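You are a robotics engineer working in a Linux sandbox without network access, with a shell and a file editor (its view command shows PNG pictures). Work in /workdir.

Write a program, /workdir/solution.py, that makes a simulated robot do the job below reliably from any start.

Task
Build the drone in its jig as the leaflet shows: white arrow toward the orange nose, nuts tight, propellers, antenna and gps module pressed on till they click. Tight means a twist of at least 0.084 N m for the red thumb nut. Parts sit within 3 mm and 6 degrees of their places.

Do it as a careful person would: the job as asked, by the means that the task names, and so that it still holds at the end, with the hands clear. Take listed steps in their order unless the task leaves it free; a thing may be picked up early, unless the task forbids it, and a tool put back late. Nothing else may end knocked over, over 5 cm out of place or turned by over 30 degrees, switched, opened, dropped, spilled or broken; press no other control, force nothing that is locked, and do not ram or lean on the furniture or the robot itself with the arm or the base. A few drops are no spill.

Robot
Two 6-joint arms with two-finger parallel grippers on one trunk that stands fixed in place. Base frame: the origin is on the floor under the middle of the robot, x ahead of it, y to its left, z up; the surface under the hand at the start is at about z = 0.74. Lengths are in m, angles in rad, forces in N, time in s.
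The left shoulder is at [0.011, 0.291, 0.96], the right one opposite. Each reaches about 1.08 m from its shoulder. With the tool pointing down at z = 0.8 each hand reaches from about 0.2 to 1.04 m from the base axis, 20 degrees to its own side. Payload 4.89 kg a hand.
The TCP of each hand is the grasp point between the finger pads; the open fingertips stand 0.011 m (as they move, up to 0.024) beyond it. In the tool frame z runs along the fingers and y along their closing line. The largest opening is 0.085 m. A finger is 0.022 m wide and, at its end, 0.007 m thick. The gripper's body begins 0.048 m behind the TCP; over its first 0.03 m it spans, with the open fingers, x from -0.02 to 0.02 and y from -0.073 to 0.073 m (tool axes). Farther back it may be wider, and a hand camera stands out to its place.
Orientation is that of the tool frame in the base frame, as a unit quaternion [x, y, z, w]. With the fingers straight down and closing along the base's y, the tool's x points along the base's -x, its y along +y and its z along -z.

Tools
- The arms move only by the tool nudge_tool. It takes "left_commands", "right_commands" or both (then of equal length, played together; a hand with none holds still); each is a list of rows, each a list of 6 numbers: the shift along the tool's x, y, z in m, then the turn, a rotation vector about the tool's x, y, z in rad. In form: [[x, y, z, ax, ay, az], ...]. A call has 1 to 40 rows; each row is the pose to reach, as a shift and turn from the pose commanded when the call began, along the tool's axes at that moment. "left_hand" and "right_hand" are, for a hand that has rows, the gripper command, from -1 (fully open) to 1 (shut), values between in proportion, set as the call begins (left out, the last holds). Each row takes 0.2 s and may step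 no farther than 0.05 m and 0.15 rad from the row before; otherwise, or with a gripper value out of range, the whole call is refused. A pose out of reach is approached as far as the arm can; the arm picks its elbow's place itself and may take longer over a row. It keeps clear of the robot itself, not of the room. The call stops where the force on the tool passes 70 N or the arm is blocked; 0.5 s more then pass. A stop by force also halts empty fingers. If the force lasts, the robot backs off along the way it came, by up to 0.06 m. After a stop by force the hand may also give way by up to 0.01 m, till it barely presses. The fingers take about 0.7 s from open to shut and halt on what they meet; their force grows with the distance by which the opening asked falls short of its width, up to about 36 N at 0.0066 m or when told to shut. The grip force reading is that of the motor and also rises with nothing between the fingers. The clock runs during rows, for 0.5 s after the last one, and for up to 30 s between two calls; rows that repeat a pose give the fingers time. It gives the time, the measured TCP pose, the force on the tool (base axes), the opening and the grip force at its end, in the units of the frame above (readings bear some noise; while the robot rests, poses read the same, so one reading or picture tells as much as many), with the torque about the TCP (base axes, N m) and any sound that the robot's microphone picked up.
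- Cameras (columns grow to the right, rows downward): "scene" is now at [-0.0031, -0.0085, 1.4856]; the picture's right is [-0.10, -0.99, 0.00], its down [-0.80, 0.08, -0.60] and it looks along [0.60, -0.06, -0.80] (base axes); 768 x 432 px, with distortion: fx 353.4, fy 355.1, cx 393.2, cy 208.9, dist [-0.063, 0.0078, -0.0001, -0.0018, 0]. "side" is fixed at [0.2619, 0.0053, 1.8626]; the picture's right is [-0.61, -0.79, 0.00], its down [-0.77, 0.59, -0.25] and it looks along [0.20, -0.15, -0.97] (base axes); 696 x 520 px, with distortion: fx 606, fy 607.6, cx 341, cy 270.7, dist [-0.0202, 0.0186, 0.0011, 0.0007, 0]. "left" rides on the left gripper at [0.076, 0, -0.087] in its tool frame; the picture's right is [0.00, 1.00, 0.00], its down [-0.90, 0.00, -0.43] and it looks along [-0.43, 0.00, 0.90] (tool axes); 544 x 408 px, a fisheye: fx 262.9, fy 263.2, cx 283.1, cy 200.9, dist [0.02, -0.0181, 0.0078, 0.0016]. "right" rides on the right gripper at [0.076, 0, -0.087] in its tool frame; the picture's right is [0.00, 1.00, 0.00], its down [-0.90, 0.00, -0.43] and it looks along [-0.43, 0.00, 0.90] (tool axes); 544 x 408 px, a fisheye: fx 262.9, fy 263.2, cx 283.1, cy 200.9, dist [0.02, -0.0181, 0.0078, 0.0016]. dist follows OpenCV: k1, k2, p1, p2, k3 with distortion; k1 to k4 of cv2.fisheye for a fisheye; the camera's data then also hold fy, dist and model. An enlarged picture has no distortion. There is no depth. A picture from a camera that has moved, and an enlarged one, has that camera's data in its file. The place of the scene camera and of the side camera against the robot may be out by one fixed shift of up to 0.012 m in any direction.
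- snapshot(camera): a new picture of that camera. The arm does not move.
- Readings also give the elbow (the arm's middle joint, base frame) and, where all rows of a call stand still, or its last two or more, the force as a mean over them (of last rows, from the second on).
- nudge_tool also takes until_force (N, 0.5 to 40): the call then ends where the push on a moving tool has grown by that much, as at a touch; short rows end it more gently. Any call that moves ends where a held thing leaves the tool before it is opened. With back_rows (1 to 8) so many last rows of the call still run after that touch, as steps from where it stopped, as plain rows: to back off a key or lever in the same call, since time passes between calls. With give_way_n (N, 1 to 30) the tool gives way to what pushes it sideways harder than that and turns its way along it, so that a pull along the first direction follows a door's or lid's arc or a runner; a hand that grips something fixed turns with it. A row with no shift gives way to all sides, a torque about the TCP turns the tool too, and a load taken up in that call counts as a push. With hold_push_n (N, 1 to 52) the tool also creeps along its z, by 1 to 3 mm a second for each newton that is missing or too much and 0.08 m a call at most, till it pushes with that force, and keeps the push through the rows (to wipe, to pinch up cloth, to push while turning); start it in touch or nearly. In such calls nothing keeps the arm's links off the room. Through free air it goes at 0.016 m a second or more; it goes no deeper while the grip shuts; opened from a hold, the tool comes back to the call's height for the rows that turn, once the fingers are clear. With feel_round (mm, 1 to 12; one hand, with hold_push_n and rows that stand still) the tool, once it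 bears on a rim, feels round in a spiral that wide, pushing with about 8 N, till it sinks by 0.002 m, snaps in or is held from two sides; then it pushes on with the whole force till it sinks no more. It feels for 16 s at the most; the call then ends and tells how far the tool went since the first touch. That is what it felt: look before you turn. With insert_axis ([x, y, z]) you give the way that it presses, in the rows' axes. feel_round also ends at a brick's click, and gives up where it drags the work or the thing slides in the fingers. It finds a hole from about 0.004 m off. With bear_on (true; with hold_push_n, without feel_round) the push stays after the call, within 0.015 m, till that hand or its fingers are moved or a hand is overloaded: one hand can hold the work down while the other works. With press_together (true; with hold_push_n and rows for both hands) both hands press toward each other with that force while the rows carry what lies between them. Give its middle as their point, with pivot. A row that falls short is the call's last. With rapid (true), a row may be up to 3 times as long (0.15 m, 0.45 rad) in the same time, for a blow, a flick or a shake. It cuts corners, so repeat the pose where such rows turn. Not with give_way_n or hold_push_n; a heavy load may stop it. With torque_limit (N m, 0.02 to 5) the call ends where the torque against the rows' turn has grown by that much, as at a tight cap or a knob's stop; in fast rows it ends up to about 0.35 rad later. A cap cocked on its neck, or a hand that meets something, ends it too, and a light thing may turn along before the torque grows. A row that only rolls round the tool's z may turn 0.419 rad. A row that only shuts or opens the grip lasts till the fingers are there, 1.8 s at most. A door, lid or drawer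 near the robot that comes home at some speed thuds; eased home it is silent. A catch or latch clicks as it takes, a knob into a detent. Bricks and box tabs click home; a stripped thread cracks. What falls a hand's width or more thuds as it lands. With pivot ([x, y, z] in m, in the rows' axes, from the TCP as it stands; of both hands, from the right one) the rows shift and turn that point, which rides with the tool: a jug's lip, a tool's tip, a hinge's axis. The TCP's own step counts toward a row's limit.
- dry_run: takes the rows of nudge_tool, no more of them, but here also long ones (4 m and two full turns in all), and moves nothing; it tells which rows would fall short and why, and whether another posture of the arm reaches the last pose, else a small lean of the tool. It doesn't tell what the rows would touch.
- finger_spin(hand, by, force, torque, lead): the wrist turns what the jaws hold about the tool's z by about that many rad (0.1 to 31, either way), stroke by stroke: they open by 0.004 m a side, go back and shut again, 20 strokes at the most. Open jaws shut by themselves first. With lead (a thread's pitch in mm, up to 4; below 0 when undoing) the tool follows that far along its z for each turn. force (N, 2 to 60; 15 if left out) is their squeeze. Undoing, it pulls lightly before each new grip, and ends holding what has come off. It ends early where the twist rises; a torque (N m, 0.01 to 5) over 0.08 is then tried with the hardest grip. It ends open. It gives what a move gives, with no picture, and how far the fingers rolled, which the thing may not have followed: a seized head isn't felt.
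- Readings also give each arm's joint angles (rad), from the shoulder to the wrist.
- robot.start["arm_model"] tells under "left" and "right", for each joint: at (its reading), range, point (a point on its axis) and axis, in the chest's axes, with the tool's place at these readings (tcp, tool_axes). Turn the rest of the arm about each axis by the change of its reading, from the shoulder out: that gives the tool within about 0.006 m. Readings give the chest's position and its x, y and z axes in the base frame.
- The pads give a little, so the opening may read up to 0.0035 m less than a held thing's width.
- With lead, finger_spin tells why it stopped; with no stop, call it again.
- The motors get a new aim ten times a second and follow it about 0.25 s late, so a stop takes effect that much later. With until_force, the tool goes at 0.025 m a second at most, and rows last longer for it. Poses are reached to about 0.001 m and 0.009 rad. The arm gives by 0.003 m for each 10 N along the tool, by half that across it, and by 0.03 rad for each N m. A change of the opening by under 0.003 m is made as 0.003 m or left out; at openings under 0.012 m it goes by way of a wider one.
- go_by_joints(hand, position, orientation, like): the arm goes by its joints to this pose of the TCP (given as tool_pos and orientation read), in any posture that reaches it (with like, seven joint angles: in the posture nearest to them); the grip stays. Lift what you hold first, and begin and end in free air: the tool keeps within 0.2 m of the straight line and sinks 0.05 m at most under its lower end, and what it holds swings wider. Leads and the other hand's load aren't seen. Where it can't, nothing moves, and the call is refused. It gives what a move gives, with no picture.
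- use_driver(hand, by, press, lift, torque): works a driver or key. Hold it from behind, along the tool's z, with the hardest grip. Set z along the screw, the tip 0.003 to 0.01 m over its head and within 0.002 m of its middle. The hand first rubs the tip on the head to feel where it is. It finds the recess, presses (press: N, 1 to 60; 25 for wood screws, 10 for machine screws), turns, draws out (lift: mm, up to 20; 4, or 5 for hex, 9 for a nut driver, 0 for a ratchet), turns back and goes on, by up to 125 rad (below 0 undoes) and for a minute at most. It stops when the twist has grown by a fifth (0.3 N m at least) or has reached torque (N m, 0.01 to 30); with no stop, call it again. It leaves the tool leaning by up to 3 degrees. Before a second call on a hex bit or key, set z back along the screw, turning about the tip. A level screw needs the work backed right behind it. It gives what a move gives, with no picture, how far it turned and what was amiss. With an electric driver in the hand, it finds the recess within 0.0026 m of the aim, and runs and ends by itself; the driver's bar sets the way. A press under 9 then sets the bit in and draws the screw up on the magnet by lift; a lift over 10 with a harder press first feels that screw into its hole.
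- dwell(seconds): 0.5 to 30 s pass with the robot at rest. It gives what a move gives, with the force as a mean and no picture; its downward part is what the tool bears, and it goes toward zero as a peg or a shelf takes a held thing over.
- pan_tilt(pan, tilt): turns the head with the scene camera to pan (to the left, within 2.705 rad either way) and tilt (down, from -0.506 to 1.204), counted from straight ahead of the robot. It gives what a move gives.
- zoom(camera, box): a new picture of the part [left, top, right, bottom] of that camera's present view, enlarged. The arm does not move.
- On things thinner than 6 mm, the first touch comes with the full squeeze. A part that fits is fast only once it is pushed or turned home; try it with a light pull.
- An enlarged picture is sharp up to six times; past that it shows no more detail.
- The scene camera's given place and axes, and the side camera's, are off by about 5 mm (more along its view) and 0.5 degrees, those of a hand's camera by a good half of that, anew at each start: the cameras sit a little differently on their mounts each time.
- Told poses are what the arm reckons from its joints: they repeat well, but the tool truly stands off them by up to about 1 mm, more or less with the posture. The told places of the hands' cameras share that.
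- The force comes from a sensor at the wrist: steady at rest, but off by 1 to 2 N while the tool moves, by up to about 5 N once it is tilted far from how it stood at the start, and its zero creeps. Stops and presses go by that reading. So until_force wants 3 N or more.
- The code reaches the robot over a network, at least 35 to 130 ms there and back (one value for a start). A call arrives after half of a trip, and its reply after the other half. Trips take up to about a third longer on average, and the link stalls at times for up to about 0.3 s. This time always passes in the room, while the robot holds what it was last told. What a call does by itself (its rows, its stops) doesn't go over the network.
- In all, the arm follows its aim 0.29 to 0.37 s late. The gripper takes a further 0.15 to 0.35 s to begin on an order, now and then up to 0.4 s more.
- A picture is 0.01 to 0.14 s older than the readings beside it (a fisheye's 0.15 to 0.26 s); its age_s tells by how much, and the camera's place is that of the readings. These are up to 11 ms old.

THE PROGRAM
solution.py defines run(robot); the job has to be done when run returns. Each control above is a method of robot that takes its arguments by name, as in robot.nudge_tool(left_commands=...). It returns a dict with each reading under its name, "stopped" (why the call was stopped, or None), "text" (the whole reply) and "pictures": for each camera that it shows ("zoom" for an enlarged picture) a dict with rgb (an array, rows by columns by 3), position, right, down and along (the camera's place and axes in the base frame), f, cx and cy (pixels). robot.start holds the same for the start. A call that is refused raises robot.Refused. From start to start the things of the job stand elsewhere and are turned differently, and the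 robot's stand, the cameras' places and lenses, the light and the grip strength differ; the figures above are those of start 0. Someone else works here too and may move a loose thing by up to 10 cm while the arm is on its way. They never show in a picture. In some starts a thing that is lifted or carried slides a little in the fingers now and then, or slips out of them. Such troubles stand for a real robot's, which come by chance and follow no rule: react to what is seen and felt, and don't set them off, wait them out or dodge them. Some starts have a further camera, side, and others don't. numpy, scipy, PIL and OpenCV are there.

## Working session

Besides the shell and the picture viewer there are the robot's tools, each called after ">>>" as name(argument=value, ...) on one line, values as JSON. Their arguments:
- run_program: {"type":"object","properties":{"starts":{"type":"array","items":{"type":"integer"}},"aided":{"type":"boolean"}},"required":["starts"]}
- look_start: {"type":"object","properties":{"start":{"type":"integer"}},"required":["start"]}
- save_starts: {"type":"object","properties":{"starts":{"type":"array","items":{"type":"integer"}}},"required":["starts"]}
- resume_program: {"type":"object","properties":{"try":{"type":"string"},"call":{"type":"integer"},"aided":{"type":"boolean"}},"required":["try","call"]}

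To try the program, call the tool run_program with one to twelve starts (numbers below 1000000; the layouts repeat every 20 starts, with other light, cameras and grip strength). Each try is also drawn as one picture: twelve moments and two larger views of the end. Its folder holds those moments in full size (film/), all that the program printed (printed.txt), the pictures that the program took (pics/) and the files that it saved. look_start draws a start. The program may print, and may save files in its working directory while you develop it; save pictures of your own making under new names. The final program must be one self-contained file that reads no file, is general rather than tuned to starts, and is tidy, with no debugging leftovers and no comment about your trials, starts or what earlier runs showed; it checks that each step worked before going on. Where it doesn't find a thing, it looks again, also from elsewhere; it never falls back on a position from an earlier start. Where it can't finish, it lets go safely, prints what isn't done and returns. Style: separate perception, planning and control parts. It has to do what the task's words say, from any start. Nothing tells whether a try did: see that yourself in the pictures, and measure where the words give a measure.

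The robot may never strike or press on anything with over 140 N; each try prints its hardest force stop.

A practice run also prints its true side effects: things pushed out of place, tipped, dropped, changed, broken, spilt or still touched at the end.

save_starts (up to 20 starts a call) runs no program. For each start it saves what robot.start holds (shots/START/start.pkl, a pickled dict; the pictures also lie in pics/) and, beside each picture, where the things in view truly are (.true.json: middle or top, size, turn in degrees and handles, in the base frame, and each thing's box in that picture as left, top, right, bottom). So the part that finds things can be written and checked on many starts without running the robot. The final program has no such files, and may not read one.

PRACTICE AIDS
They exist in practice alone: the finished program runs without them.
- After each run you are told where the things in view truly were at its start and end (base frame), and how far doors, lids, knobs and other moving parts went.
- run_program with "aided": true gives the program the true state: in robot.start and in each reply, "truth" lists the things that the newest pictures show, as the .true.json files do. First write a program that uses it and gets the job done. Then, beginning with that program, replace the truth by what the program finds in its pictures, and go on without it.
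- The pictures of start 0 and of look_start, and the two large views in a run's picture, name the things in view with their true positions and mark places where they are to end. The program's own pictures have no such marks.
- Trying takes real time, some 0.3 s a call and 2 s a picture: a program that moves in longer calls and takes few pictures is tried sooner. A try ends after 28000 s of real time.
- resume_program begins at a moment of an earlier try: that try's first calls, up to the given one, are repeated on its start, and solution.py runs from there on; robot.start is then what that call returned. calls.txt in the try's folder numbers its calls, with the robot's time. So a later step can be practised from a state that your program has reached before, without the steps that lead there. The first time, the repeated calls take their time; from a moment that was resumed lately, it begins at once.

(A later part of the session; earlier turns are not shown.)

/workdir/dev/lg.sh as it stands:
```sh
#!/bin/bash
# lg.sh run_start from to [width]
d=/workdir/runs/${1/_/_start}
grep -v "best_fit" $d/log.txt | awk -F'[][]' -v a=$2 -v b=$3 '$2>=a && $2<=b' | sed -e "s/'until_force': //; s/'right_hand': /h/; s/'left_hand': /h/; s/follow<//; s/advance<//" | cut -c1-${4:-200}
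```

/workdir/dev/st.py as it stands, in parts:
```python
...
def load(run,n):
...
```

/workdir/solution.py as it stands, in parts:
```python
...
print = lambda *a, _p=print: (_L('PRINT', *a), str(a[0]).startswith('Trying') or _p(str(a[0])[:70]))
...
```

```bash
cd /workdir && python3 - <<'EOF'
import re,pickle,numpy as np
def txt(run,ns):
    T=open(f'runs/{run}/texts.txt').read()
    parts=re.split(r'^\[(\d+)\] ',T,flags=re.M)
    d=dict(zip(map(int,parts[1::2]),parts[2::2]))
    for n in ns:
        print(run,n,[l[:260] for l in d[n].split('\n') if 'joint' in l or not l.startswith(('left','right','clock','chest','head','stops so'))and l.strip()])
txt('019_start33',[130,131,132,146,148]); txt('019_start27',[166,167,169]); txt('019_start34',[367,368,369,371])
st=pickle.load(open('runs/019_start33/start.pkl','rb'))
for k in ('left','right'): print(np.round(st['arm_model'][k]['range'],2).tolist())
EOF
cd dev; ./lg.sh 019_34 360 372 190 | grep -v "fit locate<\|PRINT"; ./lg.sh 019_33 676 684 190 | grep -v "fit locate<\|PRINT"
```

```text
019_start33 130 ['left_joint angles: [0.056, 0.017, 0.0, 1.826, 1.962, 1.576, 0.059]', 'right_joint angles: [0.175, 1.061, 0.0, 0.869, 1.515, 0.995, -2.363]', "right joints allow a turn about the tool's z of: [5.411, -0.698]"]
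019_start33 131 ['left_joint angles: [0.056, 0.017, 0.0, 1.826, 1.962, 1.576, 0.058]', 'right_joint angles: [0.531, 1.419, 0.0, 0.024, 1.002, 1.566, 0.428]', 'right hand out of reach, approached as far as the arm can: row 17 (row 17: joint 3 at its end (1 is at the shoulder); short by 0.004 m and 0.052 rad)', "right joints allow a turn about the tool's z of: [2.618, -3.491]"]
019_start33 132 ['left_joint angles: [0.056, 0.017, 0.0, 1.826, 1.962, 1.576, 0.058]', 'right_joint angles: [0.527, 1.421, 0.0, 0.019, 0.997, 1.553, 0.442]', 'right hand out of reach, approached as far as the arm can: row 1 (row 1: joint 3 at its end (1 is at the shoulder); short by 0.013 m and 0.227 rad)', "right joints allow a turn about the tool's z of: [2.618, -3.491]"]
019_start33 146 ['left_joint angles: [0.056, 0.017, 0.0, 1.826, 1.962, 1.576, 0.058]', 'right_joint angles: [0.494, 1.265, 0.0, 0.08, 0.88, 1.391, 0.614]', 'right hand out of reach, approached as far as the arm can: row 1 (row 1: joint 3 at its end (1 is at the shoulder); short by 0.011 m and 0.14 rad)', "right joints allow a turn about the tool's z of: [2.443, -3.665]"]
019_start33 148 ['left_joint angles: [0.056, 0.017, 0.0, 1.826, 1.962, 1.576, 0.058]', 'right_joint angles: [0.377, 1.061, 0.0, 1.03, 1.737, 0.606, 1.318]', "right joints allow a turn about the tool's z of: [1.745, -4.363]"]
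019_start27 166 ['left_joint angles: [0.379, 1.459, 0.0, 0.035, 1.6, 1.724, -2.33]', 'right_joint angles: [-0.101, 0.321, 0.0, 1.466, 1.908, 1.56, -0.105]', "left joints allow a turn about the tool's z of: [0.698, -5.236]"]
019_start27 167 ['left_joint angles: [0.36, 1.403, 0.0, 0.037, 1.269, 1.944, -1.04]', 'left hand out of reach, approached as far as the arm can: row 10 (row 10: joint 3 at its end (1 is at the shoulder); short by 0.004 m and 0.07 rad)', 'right_joint angles: [-0.101, 0.321, 0.0, 1.466, 1.908, 1.56, -0.106]', "left joints allow a turn about the tool's z of: [1.92, -4.014]"]
019_start27 169 ['left_joint angles: [0.36, 1.384, 0.0, 0.021, 1.237, 1.944, -1.044]', 'left hand out of reach, approached as far as the arm can: row 1 (row 1: joint 3 at its end (1 is at the shoulder); short by 0.013 m and 0.192 rad)', 'right_joint angles: [-0.101, 0.321, 0.0, 1.466, 1.908, 1.56, -0.105]', "left joints allow a turn about the tool's z of: [1.92, -4.014]"]
019_start34 367 ['left_joint angles: [-0.195, 0.314, 0.0, 1.477, 1.908, 1.548, -0.194]', 'right_joint angles: [0.291, 1.063, 0.0, 0.929, 2.213, 1.421, -0.48]', "right joints allow a turn about the tool's z of: [3.491, -2.443]"]
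019_start34 368 ['left_joint angles: [-0.195, 0.314, 0.0, 1.477, 1.908, 1.548, -0.194]', 'right_joint angles: [0.291, 1.037, 0.0, 0.918, 2.176, 1.421, -0.48]', "right joints allow a turn about the tool's z of: [3.491, -2.443]"]
019_start34 369 ['left_joint angles: [-0.195, 0.314, 0.0, 1.477, 1.908, 1.548, -0.194]', 'right_joint angles: [0.565, 1.459, 0.0, 0.023, 1.553, 1.635, 0.822]', 'right hand out of reach, approached as far as the arm can: row 11 (row 11: joint 3 at its end (1 is at the shoulder); short by 0.006 m and 0.035 rad)', "right joints allow a turn about the tool's z of: [2.094, -3.84]"]
019_start34 371 ['left_joint angles: [-0.195, 0.314, 0.0, 1.477, 1.908, 1.548, -0.194]', 'right_joint angles: [0.564, 1.431, 0.0, 0.019, 1.527, 1.634, 0.82]', 'right hand out of reach, approached as far as the arm can: row 1 (row 1: joint 3 at its end (1 is at the shoulder); short by 0.022 m and 0.105 rad)', "right joints allow a turn about the tool's z of: [2.094, -3.84]"]
[[-2.97, 2.97], [-1.66, 1.95], [0.0, 0.0], [0.03, 2.86], [-1.15, 4.76], [-2.97, 2.97], [-3.05, 3.05]]
[[-2.97, 2.97], [-1.66, 1.95], [0.0, 0.0], [0.03, 2.86], [-1.15, 4.76], [-2.97, 2.97], [-3.05, 3.05]]
[361] t708 r hover r3  -> (861.6,-62.0,878.7 y-135.3 l0.1) F[0.9, -0.1, -1.0] w85.1 
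[363] t713 r travel r6 {h0.482} -> (851.9,-7.6,814.8 y-135.5 l15.3) F[2.1, 0.2, 0.1] w21.8 
[365] t715 r take r3  -> (854.0,-6.8,803.9 y-135.5 l15.3) F[2.0, -0.2, 0.4] w21.8 
[366] t716 r take r2 {6} -> (854.9,-3.8,795.2 y-135.5 l15.3) F[1.5, -0.2, 0.2] w21.8 
[367] t718 r set_fingers<take r1 {h1.0} -> (854.9,-3.8,795.5 y-135.0 l15.3) F[1.7, -0.3, 0.6] w16.6 
[368] t719 r pull<lift r5 {12} -> (854.7,-4.1,819.1 y-135.0 l15.3) F[2.5, 0.3, -0.8] w16.6 
[368]    plan right ASIDE at [29.7, -29.7, -3.0] side 135 lean 0 lift 0.0 cost 20.4 item (830.1,-28.5,763.8 y90.9 l15.2)
[369] t722 r travel r19  -> (783.6,177.8,808.9 y165.3 l5.5) F[1.3, 0.0, -0.7] w16.6 
[369] MISHAP the right hand fell short
[370] t724 r pull<lift r5 {12} -> (782.2,176.2,832.8 y165.1 l5.6) F[0.5, 0.0, -1.2] w16.6 
[371] t725 r travel r9  -> (782.2,176.2,832.9 y165.1 l5.6) F[0.4, 0.2, -1.6] w16.6 
[371] MISHAP the right hand fell short
[372] t727 r pull<lift r5 {12} -> (780.9,175.4,856.6 y165.1 l5.9) F[0.3, -0.4, -1.0] w16.6 
[676] t1148 l set_fingers<take r1 {h1.0} -> (639.2,33.4,780.4 y48.3 l44.3) F[-0.4, -4.0, -1.4] w15.0 
[677] t1150 l pull<lift r5 {12} -> (639.3,35.1,804.4 y48.3 l44.5) F[-1.4, 0.4, -1.5] w15.0 
[677]    plan left mount at [0.0, 0.0, 52.4] side 30 lean 57 lift 6.0 cost 35.3 item (577.0,12.3,757.5 y122.7 l90.1)
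[678] t1153 l hover r14  -> (636.3,-150.9,885.6 y27.7 l54.9) F[1.5, -1.4, 2.2] w15.0 
[679]    fit look_at_carrier<bring tail mount v[679] (676.7,-120.1,770.4 y-0.4 l2.8) s0.00 d(0.00 0.00 0.00 | 0.0 0.0 0.0)
[679] MISHAP the tail mount isn't seen in its place
[680] t1155 l pull<lift r5 {12} -> (636.2,-151.0,909.3 y27.7 l54.9) F[1.4, -1.3, 1.8] w15.0 
[681] t1158 l travel r13  -> (604.8,-14.8,875.4 y111.0 l55.8) F[-0.7, -1.8, 0.3] w15.0 
[681] MISHAP nudge_tool was refused: row 1 steps farther than a row can; nothing moved
[682] t1159 l pull<lift r5 {12} -> (603.7,-13.3,894.4 y111.1 l55.6) F[-0.8, -1.8, -0.2] w15.0 
[683] t1163 l travel r13  -> (569.8,141.3,830.0 y-150.2 l57.5) F[-0.1, 1.3, -1.5] w15.0 
[684] t1166 l put_aside r17 {3} -> (569.6,141.4,813.9 y-150.2 l57.5) F[-0.1, 1.3, -0.3] w15.0 STOP row 14 (left hand): touch
```

```bash
cd /workdir/dev && ./lg.sh 019_23 560 660 170 | grep -v "fit locate<\|PRINT\| hover r" | head -70; K=0.5 C=5 python3 fv.py 019_23 570 580 590 594 606 620 640 645 650 659
```

```text
[560] t824 r take r5 {6} -> (570.3,-440.3,822.7 y164.9 l0.1) F[-0.4, 0.1, 0.5] w21.5 
[561] t825 r set_fingers<take r1 {h1.0} -> (570.2,-440.2,822.7 y164.9 l0.1) F[-0.4, 0.2, 0.5] w16.0 
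[562] t827 r pull<lift r5 {12} -> (569.7,-440.0,846.3 y164.9 l0.1) F[-0.1, 0.0, -0.2] w16.0 
[562]    plan right mount at [0.0, 0.0, 49.0] side 165 lean 0 lift 0.0 cost 0.8 item (569.6,-440.2,749.3 y-0.0 l0.1)
[563]    DROP antenna row 14/20 at (716.6,-185.1,799.8 y19.4 l1.0)
[564] t832 r hover<look_at_carrier r4 {h0.412} -> (767.2,-99.8,880.7 y-168.7 l1.3) F[-0.2, 0.6, 0.0] w25.5 
[565] t834 r set_fingers<hover r1 {h1.0} -> (767.5,-99.6,881.3 y-168.7 l1.3) F[-0.1, 0.0, -0.4] w0.0 
[565] MISHAP the antenna has slipped out of the fingers
[566] t835 r set_fingers<let_go r1 {h0.812} -> (767.6,-99.6,881.3 y-168.7 l1.3) F[-0.5, 0.0, 0.0] w8.0 
[567] t837 r let_go r3  -> (768.2,-99.9,916.2 y-168.7 l1.3) F[0.0, 0.0, -0.2] w8.0 
[578] === antenna right at (772.2,-88.2,701.4 y-150.1 l7.3) cost 6.9 cpu 113 real 1832
[584] t856 r travel r5 {h0.487} -> (767.9,-92.7,808.3 y164.8 l0.3) F[0.3, 0.4, 0.3] w21.5 
[586] t857 r take r3  -> (769.8,-93.3,799.1 y164.9 l8.9) F[-0.1, 0.0, 0.5] w21.5 
[587] t859 r take r5 {6} -> (767.5,-92.5,776.5 y164.9 l8.9) F[-0.3, 0.4, 0.8] w21.5 
[588] t860 r set_fingers<take r1 {h1.0} -> (767.5,-92.4,776.6 y164.9 l8.8) F[-0.3, 0.0, 0.7] w16.0 
[589] t862 r pull<lift r5 {12} -> (767.2,-92.7,800.7 y164.9 l8.8) F[0.2, 0.0, 0.5] w16.0 
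[589]    plan right mount at [0.0, 0.0, 49.6] side -45 lean 9 lift 0.0 cost 2.9 item (763.5,-92.1,703.0 y-149.8 l0.2)
[591]    fit look_at_carrier<bring tail mount v[591] (726.6,-67.6,770.5 y-0.6 l1.5) s0.87 d(0.32 0.86 0.03 | -0.2 0.0 0.2)
[592] t867 r travel r6  -> (751.9,-65.9,868.9 y-165.8 l9.8) F[0.0, 0.0, 0.0] w16.0 
[594]    fit locate_held<line_up antenna v[594] (747.0,-66.4,795.4 y-120.8 l1.4) s0.66 d(-0.49 0.02 0.08 | -0.1 -0.1 0.0)
[594]    fit locate_carrier<see_seat tail mount v[591, 593] (726.2,-67.7,770.5 y-0.6 l1.6) s1.00 d(-0.36 -0.12 -0.05 | -0.0 0.0 0.0)
[595] t868 r line_up r3  -> (750.7,-67.0,870.0 y-165.8 l9.8) F[-0.1, 0.2, 0.2] w16.0 
[597]    fit locate_held<line_up antenna v[597] (746.1,-67.8,796.5 y-120.8 l1.3) s0.69 d(0.08 0.41 0.05 | 0.2 -0.1 0.0)
[597]    fit locate_carrier<see_seat tail mount v[591, 596] (726.2,-68.0,770.5 y-0.6 l1.6) s1.00 d(-0.30 -0.35 -0.04 | -0.0 0.0 -0.0)
[598] t871 r lower r8 {4} -> (751.2,-66.9,861.5 y-165.8 l9.8) F[0.1, 0.5, 0.4] w16.0 
[599] t872 r lower r3 {8} -> (750.9,-67.9,853.9 y-165.8 l9.8) F[0.1, 0.2, 0.7] w16.0 
[600] t874 r lower r5 {4} -> (750.3,-67.5,848.5 y-165.8 l9.8) F[0.4, 0.2, 0.4] w16.0 
[600]    lower antenna True gap -2.4
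[601] t879 r press_home r18 {28} -> (750.3,-67.7,822.7 y-165.8 l9.8) F[0.1, 0.2, 0.4] w16.0 
[602] t880 r press_home r6 {36} -> (750.1,-67.5,818.2 y-165.8 l9.9) F[-1.6, -0.6, 6.1] w16.0 
[603] t881 r press_home r1  -> (749.6,-67.5,818.4 y-165.8 l9.8) F[0.2, 0.0, 0.4] w16.0 
[604] t883 r set_fingers<let_go r1 {h0.435} -> (749.7,-67.5,818.4 y-165.2 l10.4) F[0.1, 0.0, 0.2] w24.5 
[605] t884 r let_go r3  -> (754.8,-66.1,847.4 y-165.2 l10.4) F[-0.4, 0.0, -0.1] w24.5 
[606]    fit locate_seated<mount antenna v[606] (745.1,-68.0,778.7 y-120.6 l4.5) s0.21 d(0.04 -0.31 1.22 | 2.7 -3.2 0.0)
[606] MISHAP the antenna doesn't sit in its place
[607] t886 r set_fingers<let_go r1 {h0.235} -> (754.8,-66.1,847.4 y-165.2 l10.4) F[-0.1, 0.3, -0.1] w32.5 
[608] t887 r let_go r3  -> (760.4,-65.1,881.9 y-165.2 l10.4) F[-0.1, 0.2, -0.1] w32.5 
[619] === antenna right at (749.6,-67.9,858.6 y-180.0 l177.4) cost 116.9 cpu 116 real 1916
[625] t908 r travel r9 {h0.487} -> (749.4,-66.6,851.4 y-164.9 l2.9) F[0.2, 0.5, 0.4] w21.5 
[627] t910 r take r3  -> (748.4,-68.6,841.6 y-164.9 l2.9) F[-0.3, 0.4, 0.3] w21.5 
[628] t911 r take r5 {6} -> (747.6,-68.0,818.1 y-164.9 l3.0) F[-0.3, 0.0, 0.3] w21.5 
[629] t913 r set_fingers<take r1 {h1.0} -> (747.7,-68.1,818.3 y-164.9 l2.9) F[-0.1, 0.3, 0.2] w16.0 
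[630] t915 r pull<lift r5 {12} -> (747.7,-67.9,841.8 y-164.9 l2.9) F[-0.5, 0.4, 0.1] w16.0 
[630]    plan right ASIDE at [0.0, 0.0, 49.0] side 60 lean 0 lift 0.0 cost 60.6 item (744.0,-67.9,745.3 y134.8 l2.8)
[631] t919 r travel r18  -> (593.8,-219.5,839.6 y-179.9 l0.2) F[0.0, 0.3, -0.1] w16.0 
[632] t923 r put_aside r17 {3} -> (593.6,-219.6,815.6 y-179.9 l0.2) F[0.1, 0.2, 0.6] w16.0 
[633] t924 r set_fingers<let_go r1 {h0.435} -> (593.6,-219.6,815.6 y-179.9 l0.2) F[-0.3, 0.3, 0.7] w24.5 
[634] t926 r let_go r3  -> (593.9,-219.6,845.5 y-179.9 l0.2) F[-0.8, 0.3, 0.0] w24.5 
[634] === antenna right at (594.0,-220.0,750.0 y120.0 l0.0) cost 0.7 cpu 118 real 1959
[639] t932 r travel r6 {h0.487} -> (594.5,-220.0,809.3 y-168.7 l0.2) F[0.3, 0.1, -0.1] w21.3 
[641] t934 r take r3  -> (593.8,-219.2,799.1 y-169.3 l0.5) F[-0.2, 0.4, 0.7] w21.3 
[642] t936 r take r5 {6} -> (593.7,-220.0,776.6 y-169.3 l0.3) F[-0.1, 0.5, 0.2] w21.3 
[643] t937 r set_fingers<take r1 {h1.0} -> (593.7,-220.0,776.6 y-169.3 l0.5) F[-0.2, 0.4, 0.6] w16.0 
[644] t939 r pull<lift r5 {12} -> (593.9,-220.2,800.3 y-169.3 l0.5) F[-0.3, 0.5, -0.3] w16.0 
[644]    plan right mount at [0.0, 0.0, 49.0] side -45 lean 0 lift 0.0 cost 0.8 item (594.0,-219.6,703.2 y-123.9 l0.1)
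[646]    fit look_at_carrier<bring tail mount v[646] (726.2,-67.9,770.5 y-0.6 l1.4) s0.87 d(-0.39 -0.31 -0.07 | 0.1 -0.1 0.0)
[647] t945 r travel r6  -> (747.9,-67.8,870.0 y-165.5 l1.4) F[0.4, 0.3, 0.2] w16.0 
[649]    fit locate_held<line_up antenna v[649] (745.5,-66.6,796.6 y-120.5 l1.9) s0.60 d(-0.95 -1.09 -0.04 | -0.6 0.2 -0.0)
[649]    fit locate_carrier<see_seat tail mount v[646, 648] (726.0,-67.8,770.5 y-0.6 l1.4) s1.00 d(-0.12 0.14 0.01 | 0.0 -0.0 0.0)
[650] t947 r line_up r3  -> (747.8,-67.9,868.8 y-165.5 l1.4) F[0.3, 0.1, -0.1] w16.0 
[651] t949 r lower r8 {4} -> (748.2,-67.8,860.6 y-165.5 l1.4) F[0.1, 0.5, 0.1] w16.0 
[652] t951 r lower r3 {8} -> (747.5,-67.8,853.5 y-165.5 l1.4) F[0.1, 0.3, 0.1] w16.0 
[653] t952 r lower r5 {4} -> (747.5,-67.8,848.5 y-165.5 l1.4) F[0.1, 0.7, 0.5] w16.0 
[653]    lower antenna True gap -2.4
[654] t957 r press_home r18 {28} -> (746.9,-68.4,822.8 y-165.5 l1.4) F[0.1, 0.2, 0.0] w16.0 
[655] t958 r press_home r6 {36} -> (747.2,-68.5,818.1 y-165.5 l1.2) F[1.5, 0.0, 6.5] w16.0 
[656] t960 r press_home r1  -> (747.2,-68.5,818.2 y-165.5 l1.4) F[0.1, 0.3, 1.3] w16.0 
[657] t961 r set_fingers<let_go r1 {h0.435} -> (747.2,-68.5,818.2 y-165.5 l1.4) F[0.0, 0.3, 0.6] w24.5 
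[658] t962 r let_go r3  -> (747.6,-68.3,848.0 y-165.5 l1.4) F[0.1, 0.5, 0.1] w24.5 
[659]    fit locate_seated<mount antenna v[659] (743.9,-64.0,777.3 y-120.6 l1.1) s0.30 d(-2.84 -3.03 -0.28 | 0.1 0.3 -0.0)
```

View /tmp/a.png

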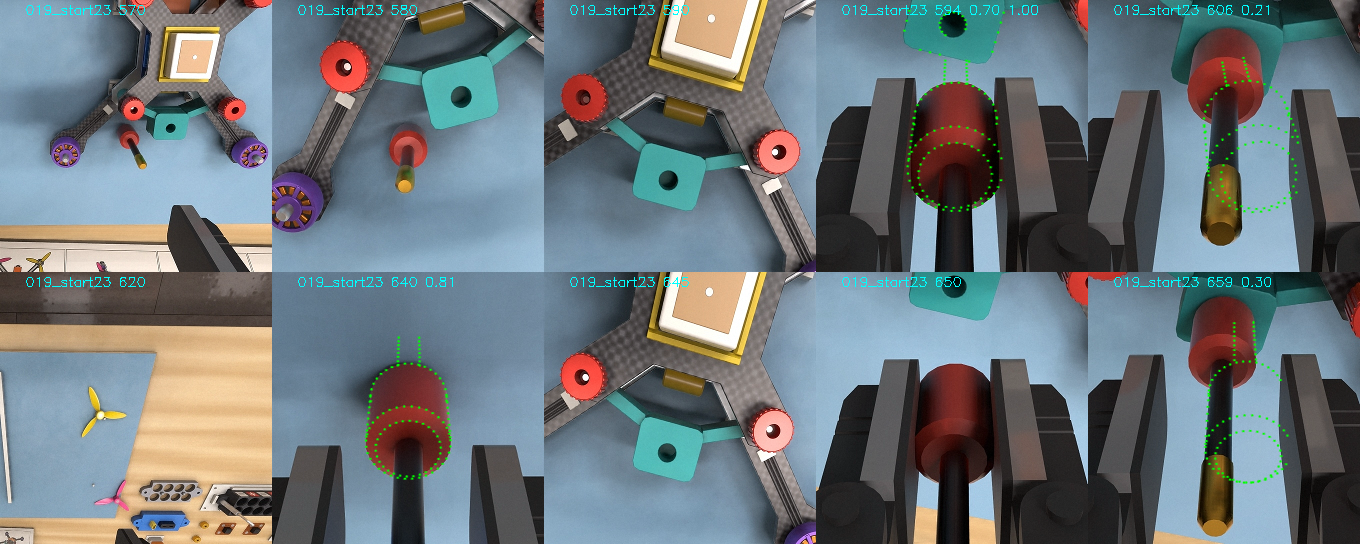

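```bash
cd /workdir/dev && ./lg.sh 019_36 428 492 170 | grep "===\|plan\|MISHAP\|DROP\|put_aside" | head -20; ./lg.sh 019_33 590 900 170 | grep "===\|plan\|MISHAP\|DROP\|put_aside" | head -50; K=0.5 C=5 python3 fv.py 019_36 435 444 448 454 466  019_33 601 612 640 660 690
```

```text
[429] MISHAP the antenna has slipped out of the fingers
[442] === antenna left at (750.8,67.5,757.0 y121.0 l90.4) cost 18.6 cpu 88 real 1420
[452]    plan left mount at [0.0, 0.0, 52.4] side 0 lean 57 lift 3.0 cost 19.4 item (750.9,66.8,758.5 y116.8 l90.5)
[454] MISHAP the tail mount isn't seen in its place
[457] t691 l put_aside r17 {3} -> (504.7,-147.1,813.0 y-120.1 l57.2) F[1.5, -0.9, -0.5] w15.7 STOP row 16 (left hand): touch
[466] === antenna right at (431.3,-207.0,750.0 y0.0 l0.0) cost 1.0 cpu 91 real 1483
[476]    plan right mount at [0.0, 0.0, 49.0] side -30 lean 0 lift 0.0 cost 0.7 item (431.7,-199.5,703.2 y-138.8 l0.2)
[491] MISHAP the antenna doesn't sit in its place
[592]    plan right mount at [0.0, 0.0, 49.0] side 165 lean 0 lift 0.0 cost 0.7 item (520.3,-491.9,749.1 y-0.0 l0.2)
[593]    DROP antenna row 15/20 at (679.9,-215.0,801.6 y21.2 l1.8)
[595] MISHAP the antenna has slipped out of the fingers
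[608] === antenna left at (688.4,-193.6,791.3 y-151.1 l123.7) cost 98.2 cpu 250 real 2140
[618]    plan left ASIDE at [3.7, -1.0, 55.7] side -15 lean 72 lift 3.0 cost 91.8 item (685.8,-197.6,786.8 y-153.3 l116.6)
[621] t1064 l put_aside r17 {3} -> (554.4,140.6,814.2 y-135.3 l54.5) F[0.7, 1.3, -0.3] w16.0 STOP row 16 (left hand): touch
[623] === antenna left at (553.1,139.1,750.9 y-119.3 l17.2) cost 1.6 cpu 252 real 2176
[633]    plan left ASIDE at [-3.0, 0.8, 59.5] side -15 lean 129 lift 3.0 cost 157.8 item (501.0,86.7,816.9 y-165.1 l179.7)
[635] t1089 l put_aside r17 {3} -> (628.1,142.2,776.1 y-134.6 l54.2) F[0.1, 1.7, -1.4] w16.0 STOP row 16 (left hand): touch
[637] === antenna left at (653.2,167.2,752.8 y90.0 l74.5) cost 8.7 cpu 253 real 2198
[649]    plan left mount at [0.0, 0.0, 52.4] side 0 lean 57 lift 3.0 cost 20.3 item (655.8,164.2,757.7 y-40.7 l90.3)
[651]    DROP antenna row 18/23 at (628.6,-90.4,819.5 y80.2 l24.1)
[653] MISHAP the antenna has slipped out of the fingers
[667] === antenna left at (620.5,32.1,754.5 y120.0 l22.5) cost 2.1 cpu 256 real 2243
[677]    plan left mount at [0.0, 0.0, 52.4] side 30 lean 57 lift 6.0 cost 35.3 item (577.0,12.3,757.5 y122.7 l90.1)
[679] MISHAP the tail mount isn't seen in its place
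[681] MISHAP nudge_tool was refused: row 1 steps farther than a row can; nothing moved
[684] t1166 l put_aside r17 {3} -> (569.6,141.4,813.9 y-150.2 l57.5) F[-0.1, 1.3, -0.3] w15.0 STOP row 14 (left hand): touch
[693] === antenna left at (565.1,185.1,750.0 y0.0 l0.0) cost 1.4 cpu 260 real 2296
[704]    plan left mount at [0.0, 0.0, 49.0] side 60 lean 0 lift 0.0 cost 1.4 item (567.0,192.2,702.9 y135.2 l0.1)
[722] MISHAP the antenna doesn't sit in its place
[736] === antenna right at (694.4,-119.2,743.6 y15.1 l3.3) cost -997.2 cpu 263 real 2368
[746]    plan right mount at [0.0, 0.0, 49.0] side -165 lean 0 lift 0.0 cost -999.2 item (693.4,-119.5,745.2 y2.2 l3.6)
[753] MISHAP the antenna doesn't sit in its place
[766] === antenna right at (701.2,-120.1,857.9 y-164.9 l176.7) cost 117.6 cpu 267 real 2425
[777]    plan right ASIDE at [0.0, 0.0, 49.0] side -30 lean 0 lift 0.0 cost 60.6 item (693.8,-119.7,744.8 y-152.1 l3.5)
[779] t1304 r put_aside r17 {3} -> (545.8,132.1,815.4 y-150.2 l0.3) F[1.1, -0.6, 1.3] w15.6 
[781] === antenna right at (546.0,132.0,750.0 y-120.0 l0.0) cost 0.7 cpu 269 real 2455
[791]    plan right mount at [0.0, 0.0, 49.0] side -75 lean 0 lift 0.0 cost 0.9 item (545.6,131.2,703.1 y-75.6 l0.0)
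[806] MISHAP the antenna doesn't sit in its place
[819] === antenna right at (693.7,-118.5,744.0 y-164.8 l3.3) cost -997.2 cpu 272 real 2516
[830]    plan right ASIDE at [-0.9, -3.5, 58.7] side 75 lean 115 lift 1.5 cost 150.9 item (700.0,-119.4,860.8 y-165.0 l176.6)
[832] t1382 r put_aside r17 {3} -> (629.9,145.4,789.7 y105.1 l57.0) F[0.9, 1.9, 2.0] w16.0 STOP row 16 (right hand): touch
[834] === antenna left at (637.4,116.4,752.4 y-156.8 l57.3) cost 5.6 cpu 274 real 2548
[845]    plan left mount at [0.0, 0.0, 52.4] side 15 lean 57 lift 3.0 cost 19.6 item (634.6,113.7,757.3 y13.8 l90.1)
[846]    DROP antenna row 13/16 at (627.5,-67.7,804.4 y19.2 l20.5)
[848] MISHAP the antenna has slipped out of the fingers
[863] === antenna left at (603.7,2.9,750.0 y0.0 l0.0) cost 1.7 cpu 276 real 2588
[873]    plan left mount at [0.0, 0.0, 52.4] side -15 lean 57 lift 3.0 cost 19.8 item (586.0,36.7,757.4 y109.9 l90.2)
[876] MISHAP the tail mount isn't seen in its place
[880] t1458 l put_aside r17 {3} -> (561.7,148.9,815.7 y-135.1 l57.4) F[0.9, 1.6, -0.2] w16.0 STOP row 13 (left hand): touch
[889] === antenna left at (546.7,129.2,750.0 y0.0 l0.0) cost 1.6 cpu 278 real 2643
[900]    plan left mount at [0.0, 0.0, 49.0] side -120 lean 0 lift 0.0 cost 1.2 item (546.0,130.3,748.9 y-75.0 l1.9)
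```

View /tmp/a.png

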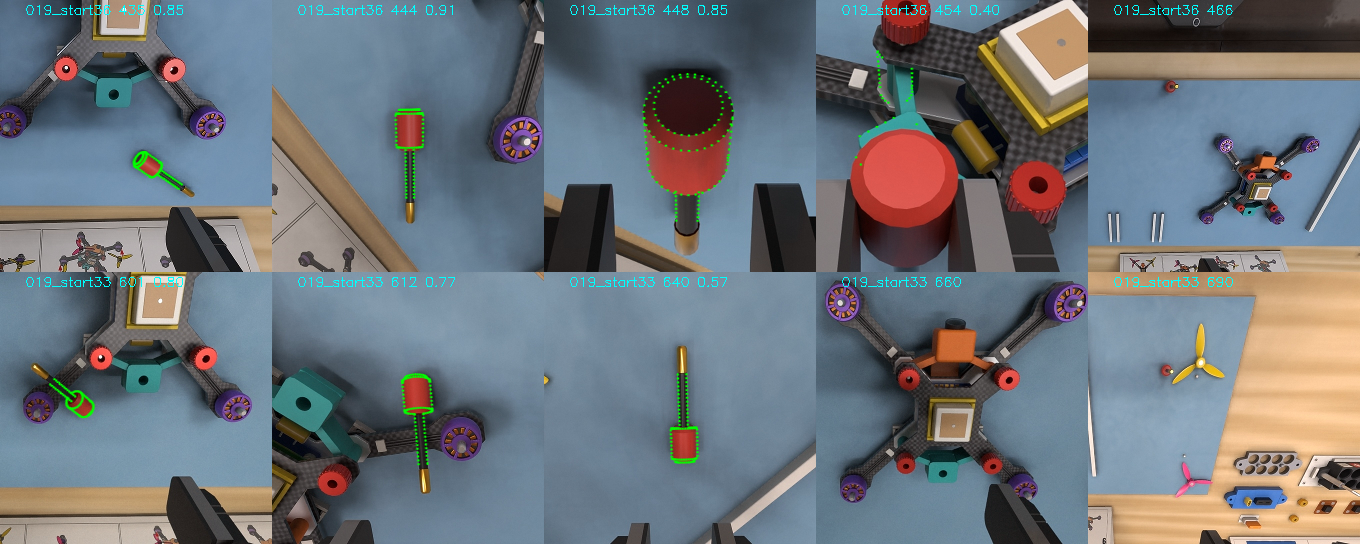

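```bash
cd /workdir/dev && ./lg.sh 019_28 232 290 170 | grep "===\|plan\|MISHAP\|DROP\|put_aside\|take r\|travel" | head -24; ./lg.sh 019_29 300 360 170 | grep -v "fit locate<\|PRINT\| hover r" | head -50; K=0.5 C=5 python3 fv.py 019_28 224 236 240 262 284  019_29 311 322 336 348 358
```

```text
[232] === flight controller left at (793.7,-23.4,757.4 y145.3 l179.5) cost 107.0 cpu 55 real 730
[238] t380 l travel r9 {h-0.028} -> (789.7,-43.3,826.3 y-158.1 l29.9) F[-0.1, -0.6, -1.5] w43.9 
[239] t382 l travel r6 {h-0.028} -> (781.0,-41.9,797.1 y-125.0 l36.8) F[0.8, -0.4, -1.4] w43.9 
[241] t383 l take r3  -> (784.4,-36.6,791.2 y-124.7 l36.4) F[1.5, -1.2, -1.5] w43.9 
[242] t385 l take r4 {6} -> (787.8,-32.9,785.8 y-124.7 l36.5) F[1.3, -2.1, 0.4] w43.9 STOP row 4 (left hand): touch
[242] MISHAP the fingers met something on their way to the flight controller
[256] === flight controller left at (794.3,-24.0,757.8 y-125.2 l178.5) cost 104.7 cpu 80 real 846
[261] t432 l travel r7 {h-0.028} -> (813.9,3.1,814.4 y55.3 l36.7) F[-1.3, 0.6, 2.4] w43.9 
[263] t433 l take r3  -> (809.4,-0.8,807.5 y55.2 l37.1) F[0.7, 1.6, 4.3] w43.9 
[264] t434 l take r8 {6} -> (809.1,-0.9,807.5 y55.1 l37.1) F[-0.5, 1.2, 4.2] w43.9 STOP row 2 (left hand): touch
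[264] MISHAP the fingers met something on their way to the flight controller
[278] === flight controller left at (794.5,-23.9,757.0 y-125.2 l178.4) cost 106.7 cpu 108 real 964
[283] t484 l travel r10 {h-0.028} -> (766.6,-5.1,814.5 y145.0 l36.5) F[-1.2, 0.1, 0.4] w43.9 
[285] t486 l take r3  -> (770.3,-8.6,806.2 y145.4 l36.9) F[-2.2, 0.4, 0.2] w43.9 
[286] t488 l take r8 {6} -> (780.8,-15.8,793.9 y145.1 l37.0) F[-0.4, -1.0, 1.8] w43.6 STOP row 6 (left hand): touch
[286] MISHAP the fingers met something on their way to the flight controller
[300] t521 r pull<lift r5 {12} -> (909.3,-252.3,799.3 y-179.8 l0.1) F[0.6, 0.1, -0.1] w46.1 
[300]    plan right mount at [0.0, 0.0, -4.5] side 180 lean 0 lift 0.0 cost 2.3 item (909.5,-252.7,758.7 y0.0 l0.1)
[301] t525 r travel r16  -> (803.9,6.9,827.6 y-179.8 l0.2) F[0.4, -0.3, 0.2] w46.1 
[301]    DROP top plate row 14/17 at (804.1,6.9,811.2 y0.2 l0.2)
[302] t527 r travel<line_up r4 {h-0.296} -> (794.7,29.7,827.0 y179.7 l0.4) F[0.4, -0.5, 3.3] w55.4 
[303] t529 r set_fingers<travel r1 {h1.0} -> (794.3,29.9,825.6 y179.8 l0.4) F[0.5, -0.2, 0.2] w31.7 
[304] t530 r set_fingers<travel r1 {h1.0} -> (794.3,30.0,825.6 y179.8 l0.4) F[0.1, -0.5, 0.1] w31.7 
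[304]    DROP failed
[305] t532 r travel r29  -> (829.7,-48.5,838.7 y-179.8 l3.2) F[-2.3, 5.9, 1.6] w3.2 STOP row 5 (right hand): the held thing left the tool
[305] MISHAP the top plate has slipped out of the fingers
[306] t534 r set_fingers<let_go r1 {h0.736} -> (829.5,-47.2,839.8 y-179.8 l3.2) F[0.4, 0.2, -0.2] w10.8 
[307] t536 r let_go r3  -> (830.8,-51.6,871.8 y-179.8 l2.7) F[0.4, -0.1, -0.1] w10.8 
[318] === top plate right at (827.3,-40.1,794.5 y0.0 l0.5) cost 3.9 cpu 93 real 1218
[324] t562 r travel r5 {h-0.216} -> (827.8,-40.4,835.9 y-89.8 l0.9) F[0.3, -0.5, 0.6] w52.6 
[326] t564 r take r3  -> (827.9,-39.3,826.3 y-89.8 l0.6) F[0.9, -0.2, 0.4] w52.6 
[327] t566 r take r3 {6} -> (827.5,-40.5,811.3 y-89.8 l0.6) F[0.7, 0.1, 0.3] w52.6 
[328] t568 r set_fingers<take r1 {h1.0} -> (827.6,-40.6,811.6 y-89.8 l0.6) F[1.0, 0.2, 0.5] w46.1 
[329] t569 r pull<lift r5 {12} -> (827.7,-39.9,835.5 y-89.8 l0.6) F[0.7, 0.0, 0.0] w46.1 
[329]    plan right mount at [0.0, 0.0, -4.5] side -90 lean 0 lift 0.0 cost 2.7 item (827.8,-39.7,794.4 y0.1 l0.4)
[330] t573 r travel r12  -> (794.2,29.6,826.5 y179.9 l0.2) F[0.9, -0.2, 0.6] w34.9 STOP row 12 (right hand): the held thing left the tool
[330] MISHAP the top plate has slipped out of the fingers
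[331] t574 r set_fingers<let_go r1 {h-0.009} -> (794.2,29.7,826.6 y179.9 l0.2) F[1.0, -0.3, 0.3] w42.8 
[332] t576 r let_go r3  -> (793.9,29.6,861.5 y179.9 l0.2) F[0.7, 0.1, -0.2] w42.8 
[344] === top plate left at (794.8,34.9,762.0 y-89.9 l13.5) cost 34.6 cpu 101 real 1300
[350] t601 l travel r5 {h-0.216} -> (795.4,44.2,814.3 y180.0 l9.9) F[-0.1, 0.2, 0.2] w51.8 
[352] t603 l take r3  -> (794.2,41.9,805.1 y-180.0 l10.4) F[0.8, -0.1, -0.5] w51.8 
[353] t605 l take r5 {6} -> (794.6,38.1,782.2 y-180.0 l10.4) F[0.2, 0.2, -0.2] w51.5 
[354] t607 l set_fingers<take r1 {h1.0} -> (794.9,37.5,784.0 y-180.0 l10.7) F[0.0, 0.0, 2.3] w46.1 
[355] t611 l pull<lift r15 {12} -> (793.0,35.3,830.3 y179.1 l8.3) F[0.4, -0.1, -1.0] w46.1 
[355]    plan left mount at [0.0, 0.0, -4.5] side -90 lean 9 lift 3.6 cost 30.0 item (795.3,35.1,761.9 y-90.0 l13.2)
[356] t613 l travel r7  -> (791.0,28.8,831.2 y-179.8 l8.7) F[0.6, -0.3, -0.5] w46.1 
[358]    fit locate_held<line_up top plate v[358] (793.9,27.3,809.2 y-89.7 l0.6) s0.74 d(2.05 -0.65 -0.15 | -0.6 0.4 0.1)
[358]    fit locate_carrier<see_seat base plate v[357] (794.9,29.9,750.1 y-179.7 l0.1) s0.07 d(-0.33 -0.32 0.08 | 0.0 0.0 0.2)
[358]    fit locate_carrier<see_seat base plate v[357] (800.0,29.7,750.0 y177.5 l0.0) s0.11 d(-5.41 -0.06 0.00 | 0.0 -0.0 -2.5)
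[358] MISHAP the base plate isn't seen in its place
[359] t616 l pull<lift r5 {12} -> (790.8,28.8,854.8 y-179.8 l8.7) F[0.2, -0.2, -1.1] w46.1 
[360] t620 l travel r15  -> (752.3,-204.8,788.6 y150.0 l9.2) F[-0.1, -0.4, -0.4] w46.1 
```

View /tmp/a.png

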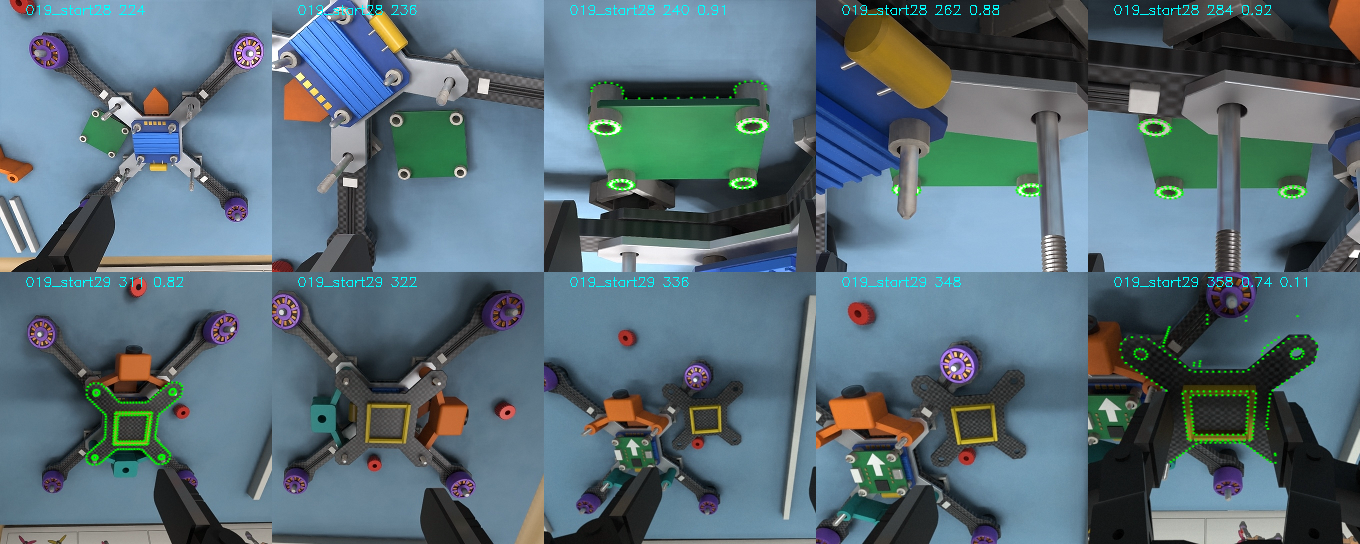

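```bash
cd /workdir/dev && grep -A12 "^\[681\]" ../runs/019_start33/texts.txt | head -0; python3 - <<'EOF'
import re
T=open('/workdir/runs/019_start33/texts.txt').read(); parts=re.split(r'^\[(\d+)\] ',T,flags=re.M); d=dict(zip(map(int,parts[1::2]),parts[2::2]))
print([l[:260] for l in d[681].split('\n') if 'joint' in l or 'reach' in l or 'short' in l])
EOF
for a in "019_22 240 300" "019_23 140 195" "019_35 420 500" "019_33 320 372"; do echo $a; ./lg.sh $a 150 | grep "===\|plan\|MISHAP\|take r.*{6}\|set_fingers<take" | head -16; done; K=0.5 C=5 python3 fv.py 019_22 249 272 019_23 147 171 019_35 429 453 476 019_33 327 350 019_34 297
```

```text
['left_joint angles: [0.632, 1.381, 0.0, 0.059, 0.543, 2.018, -0.344]', 'left hand out of reach, approached as far as the arm can: row 8 (row 8: joint 3 at its end (1 is at the shoulder); short by 0.011 m and 0.14 rad)', 'right_joint angles: [-0.449, -0.035, 0.0, 1.873, 1.946, 1.517, -0.449]', "left joints allow a turn about the tool's z of: [2.618, -3.316]"]
019_22 240 300
[242] === clamp plate right at (695.8,71.1,789.0 y-163.7 l44.9) cost 6.0 cpu 96 real 833
[251] t431 l take r4 {6} -> (676.9,63.5,804.9 y-165.4 l53.3) F[-0.1, -2.5, 1.8] w52.4 STOP row 4 (left hand): touch
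[251] MISHAP the fingers met something on their way to the clamp plate
[264] === clamp plate left at (696.0,69.4,787.0 y-70.0 l51.7) cost 15.3 cpu 109 real 901
[274] t467 l take r3 {6} -> (679.1,60.2,801.4 y7.2 l51.6) F[-1.8, -1.9, 2.2] w52.4 STOP row 3 (left hand): touch
[274] MISHAP the fingers met something on their way to the clamp plate
[288] === clamp plate right at (695.8,69.5,787.1 y-70.0 l51.7) cost 23.7 cpu 127 real 976
[296] t508 r take r2 {6} -> (689.7,92.1,827.7 y-106.6 l51.8) F[-1.3, -1.9, -0.9] w22.0 
[297] t509 r set_fingers<take r1 {h1.0} -> (689.9,92.1,827.8 y-106.5 l51.9) F[-0.9, -1.6, -0.3] w16.8 
[298]    plan right ASIDE at [-29.7, -29.7, -3.0] side 45 lean 0 lift 0.0 cost 22.7 item (696.2,70.1,786.6 y-172.8 l51.8)
019_23 140 195
[140] === clamp plate left at (690.4,-78.9,792.5 y-169.0 l17.3) cost 3.5 cpu 30 real 440
[148] t239 l take r3 {6} -> (686.8,-73.8,812.1 y-168.7 l17.7) F[-0.2, 0.8, 0.0] w52.5 STOP row 3 (left hand): touch
[149] t241 l set_fingers<take r1 {h1.0} -> (684.9,-67.1,829.1 y-169.2 l17.1) F[-16.0, 26.1, 32.4] w3.5 
[150] t244 l set_fingers<take r1 {h-0.216} -> (685.0,-66.0,829.0 y-169.4 l16.5) F[0.1, 0.2, 0.9] w51.5 
[150] MISHAP the fingers missed the clamp plate
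[164] === clamp plate right at (685.4,-81.9,790.7 y18.1 l12.1) cost 10.3 cpu 43 real 538
[173] t282 r take r3 {6} -> (685.5,-76.2,816.6 y-161.9 l12.1) F[0.8, -0.4, 1.3] w52.0 STOP row 3 (right hand): touch
[173] MISHAP the fingers met something on their way to the clamp plate
[186] === clamp plate left at (685.5,-82.0,791.0 y108.9 l12.0) cost 17.0 cpu 53 real 604
[194] t314 l take r5 {6} -> (685.4,-78.2,807.4 y108.8 l11.8) F[0.5, 0.9, 0.4] w52.5 
[195] t316 l set_fingers<take r1 {h1.0} -> (685.7,-77.9,807.9 y109.0 l11.6) F[0.3, 2.8, 2.3] w46.0 
019_35 420 500
[422] === top plate right at (770.1,14.6,764.0 y-102.2 l20.6) cost 11.0 cpu 146 real 1505
[430] t730 r take r3 {6} -> (770.4,7.9,785.2 y-101.6 l20.3) F[-1.5, -2.7, 4.3] w52.1 
[431] MISHAP the fingers met something on their way to the top plate
[445] === top plate right at (769.8,13.5,763.7 y-11.3 l19.2) cost 20.1 cpu 153 real 1580
[453] t764 r take r3 {6} -> (768.7,7.9,783.8 y79.1 l19.5) F[-1.3, -0.9, 4.6] w52.1 
[455] t767 r set_fingers<take r1 {h1.0} -> (768.7,6.9,787.9 y79.1 l19.7) F[-1.6, -2.3, 9.4] w31.9 
[456] t769 r set_fingers<take r1 {h-0.216} -> (768.4,6.7,788.0 y79.1 l19.7) F[-0.1, 0.4, 0.2] w52.1 
[456] MISHAP the fingers missed the top plate
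[470] === top plate right at (769.6,14.5,763.5 y-12.2 l18.4) cost 24.7 cpu 165 real 1673
[478] t806 r take r5 {6} -> (762.4,5.2,795.5 y165.3 l20.7) F[-1.3, 0.1, 1.6] w52.4 STOP row 4 (right hand): touch
[478] MISHAP the fingers met something on their way to the top plate
[492] === top plate right at (768.8,15.0,762.4 y-11.9 l17.5) cost 27.9 cpu 173 real 1742
[500] t838 r take r3 {6} -> (806.5,33.1,795.5 y-144.6 l11.4) F[0.0, 1.4, 2.0] w21.3 
019_33 320 372
[328] t657 r take r2 {6} -> (748.3,-262.9,773.9 y134.1 l0.1) F[1.4, 0.2, 2.1] w22.1 
[329] t658 r set_fingers<take r1 {h1.0} -> (748.1,-262.7,775.5 y134.1 l0.5) F[-1.2, -0.5, 5.6] w0.0 
[330] t660 r set_fingers<take r1 {h0.482} -> (748.1,-262.7,775.5 y134.1 l0.5) F[1.0, 0.1, 1.3] w22.1 
[330] MISHAP the fingers missed the clamp plate
[343] === clamp plate right at (719.6,-231.6,749.2 y179.2 l0.1) cost 25.0 cpu 231 real 1305
[352] t694 r take r4 {6} -> (720.3,-222.7,779.5 y-90.8 l17.0) F[0.8, -0.2, 1.6] w52.4 STOP row 4 (right hand): touch
[352] MISHAP the fingers met something on their way to the clamp plate
[365] === clamp plate right at (719.3,-232.2,748.6 y-0.7 l0.2) cost 37.5 cpu 240 real 1361
```

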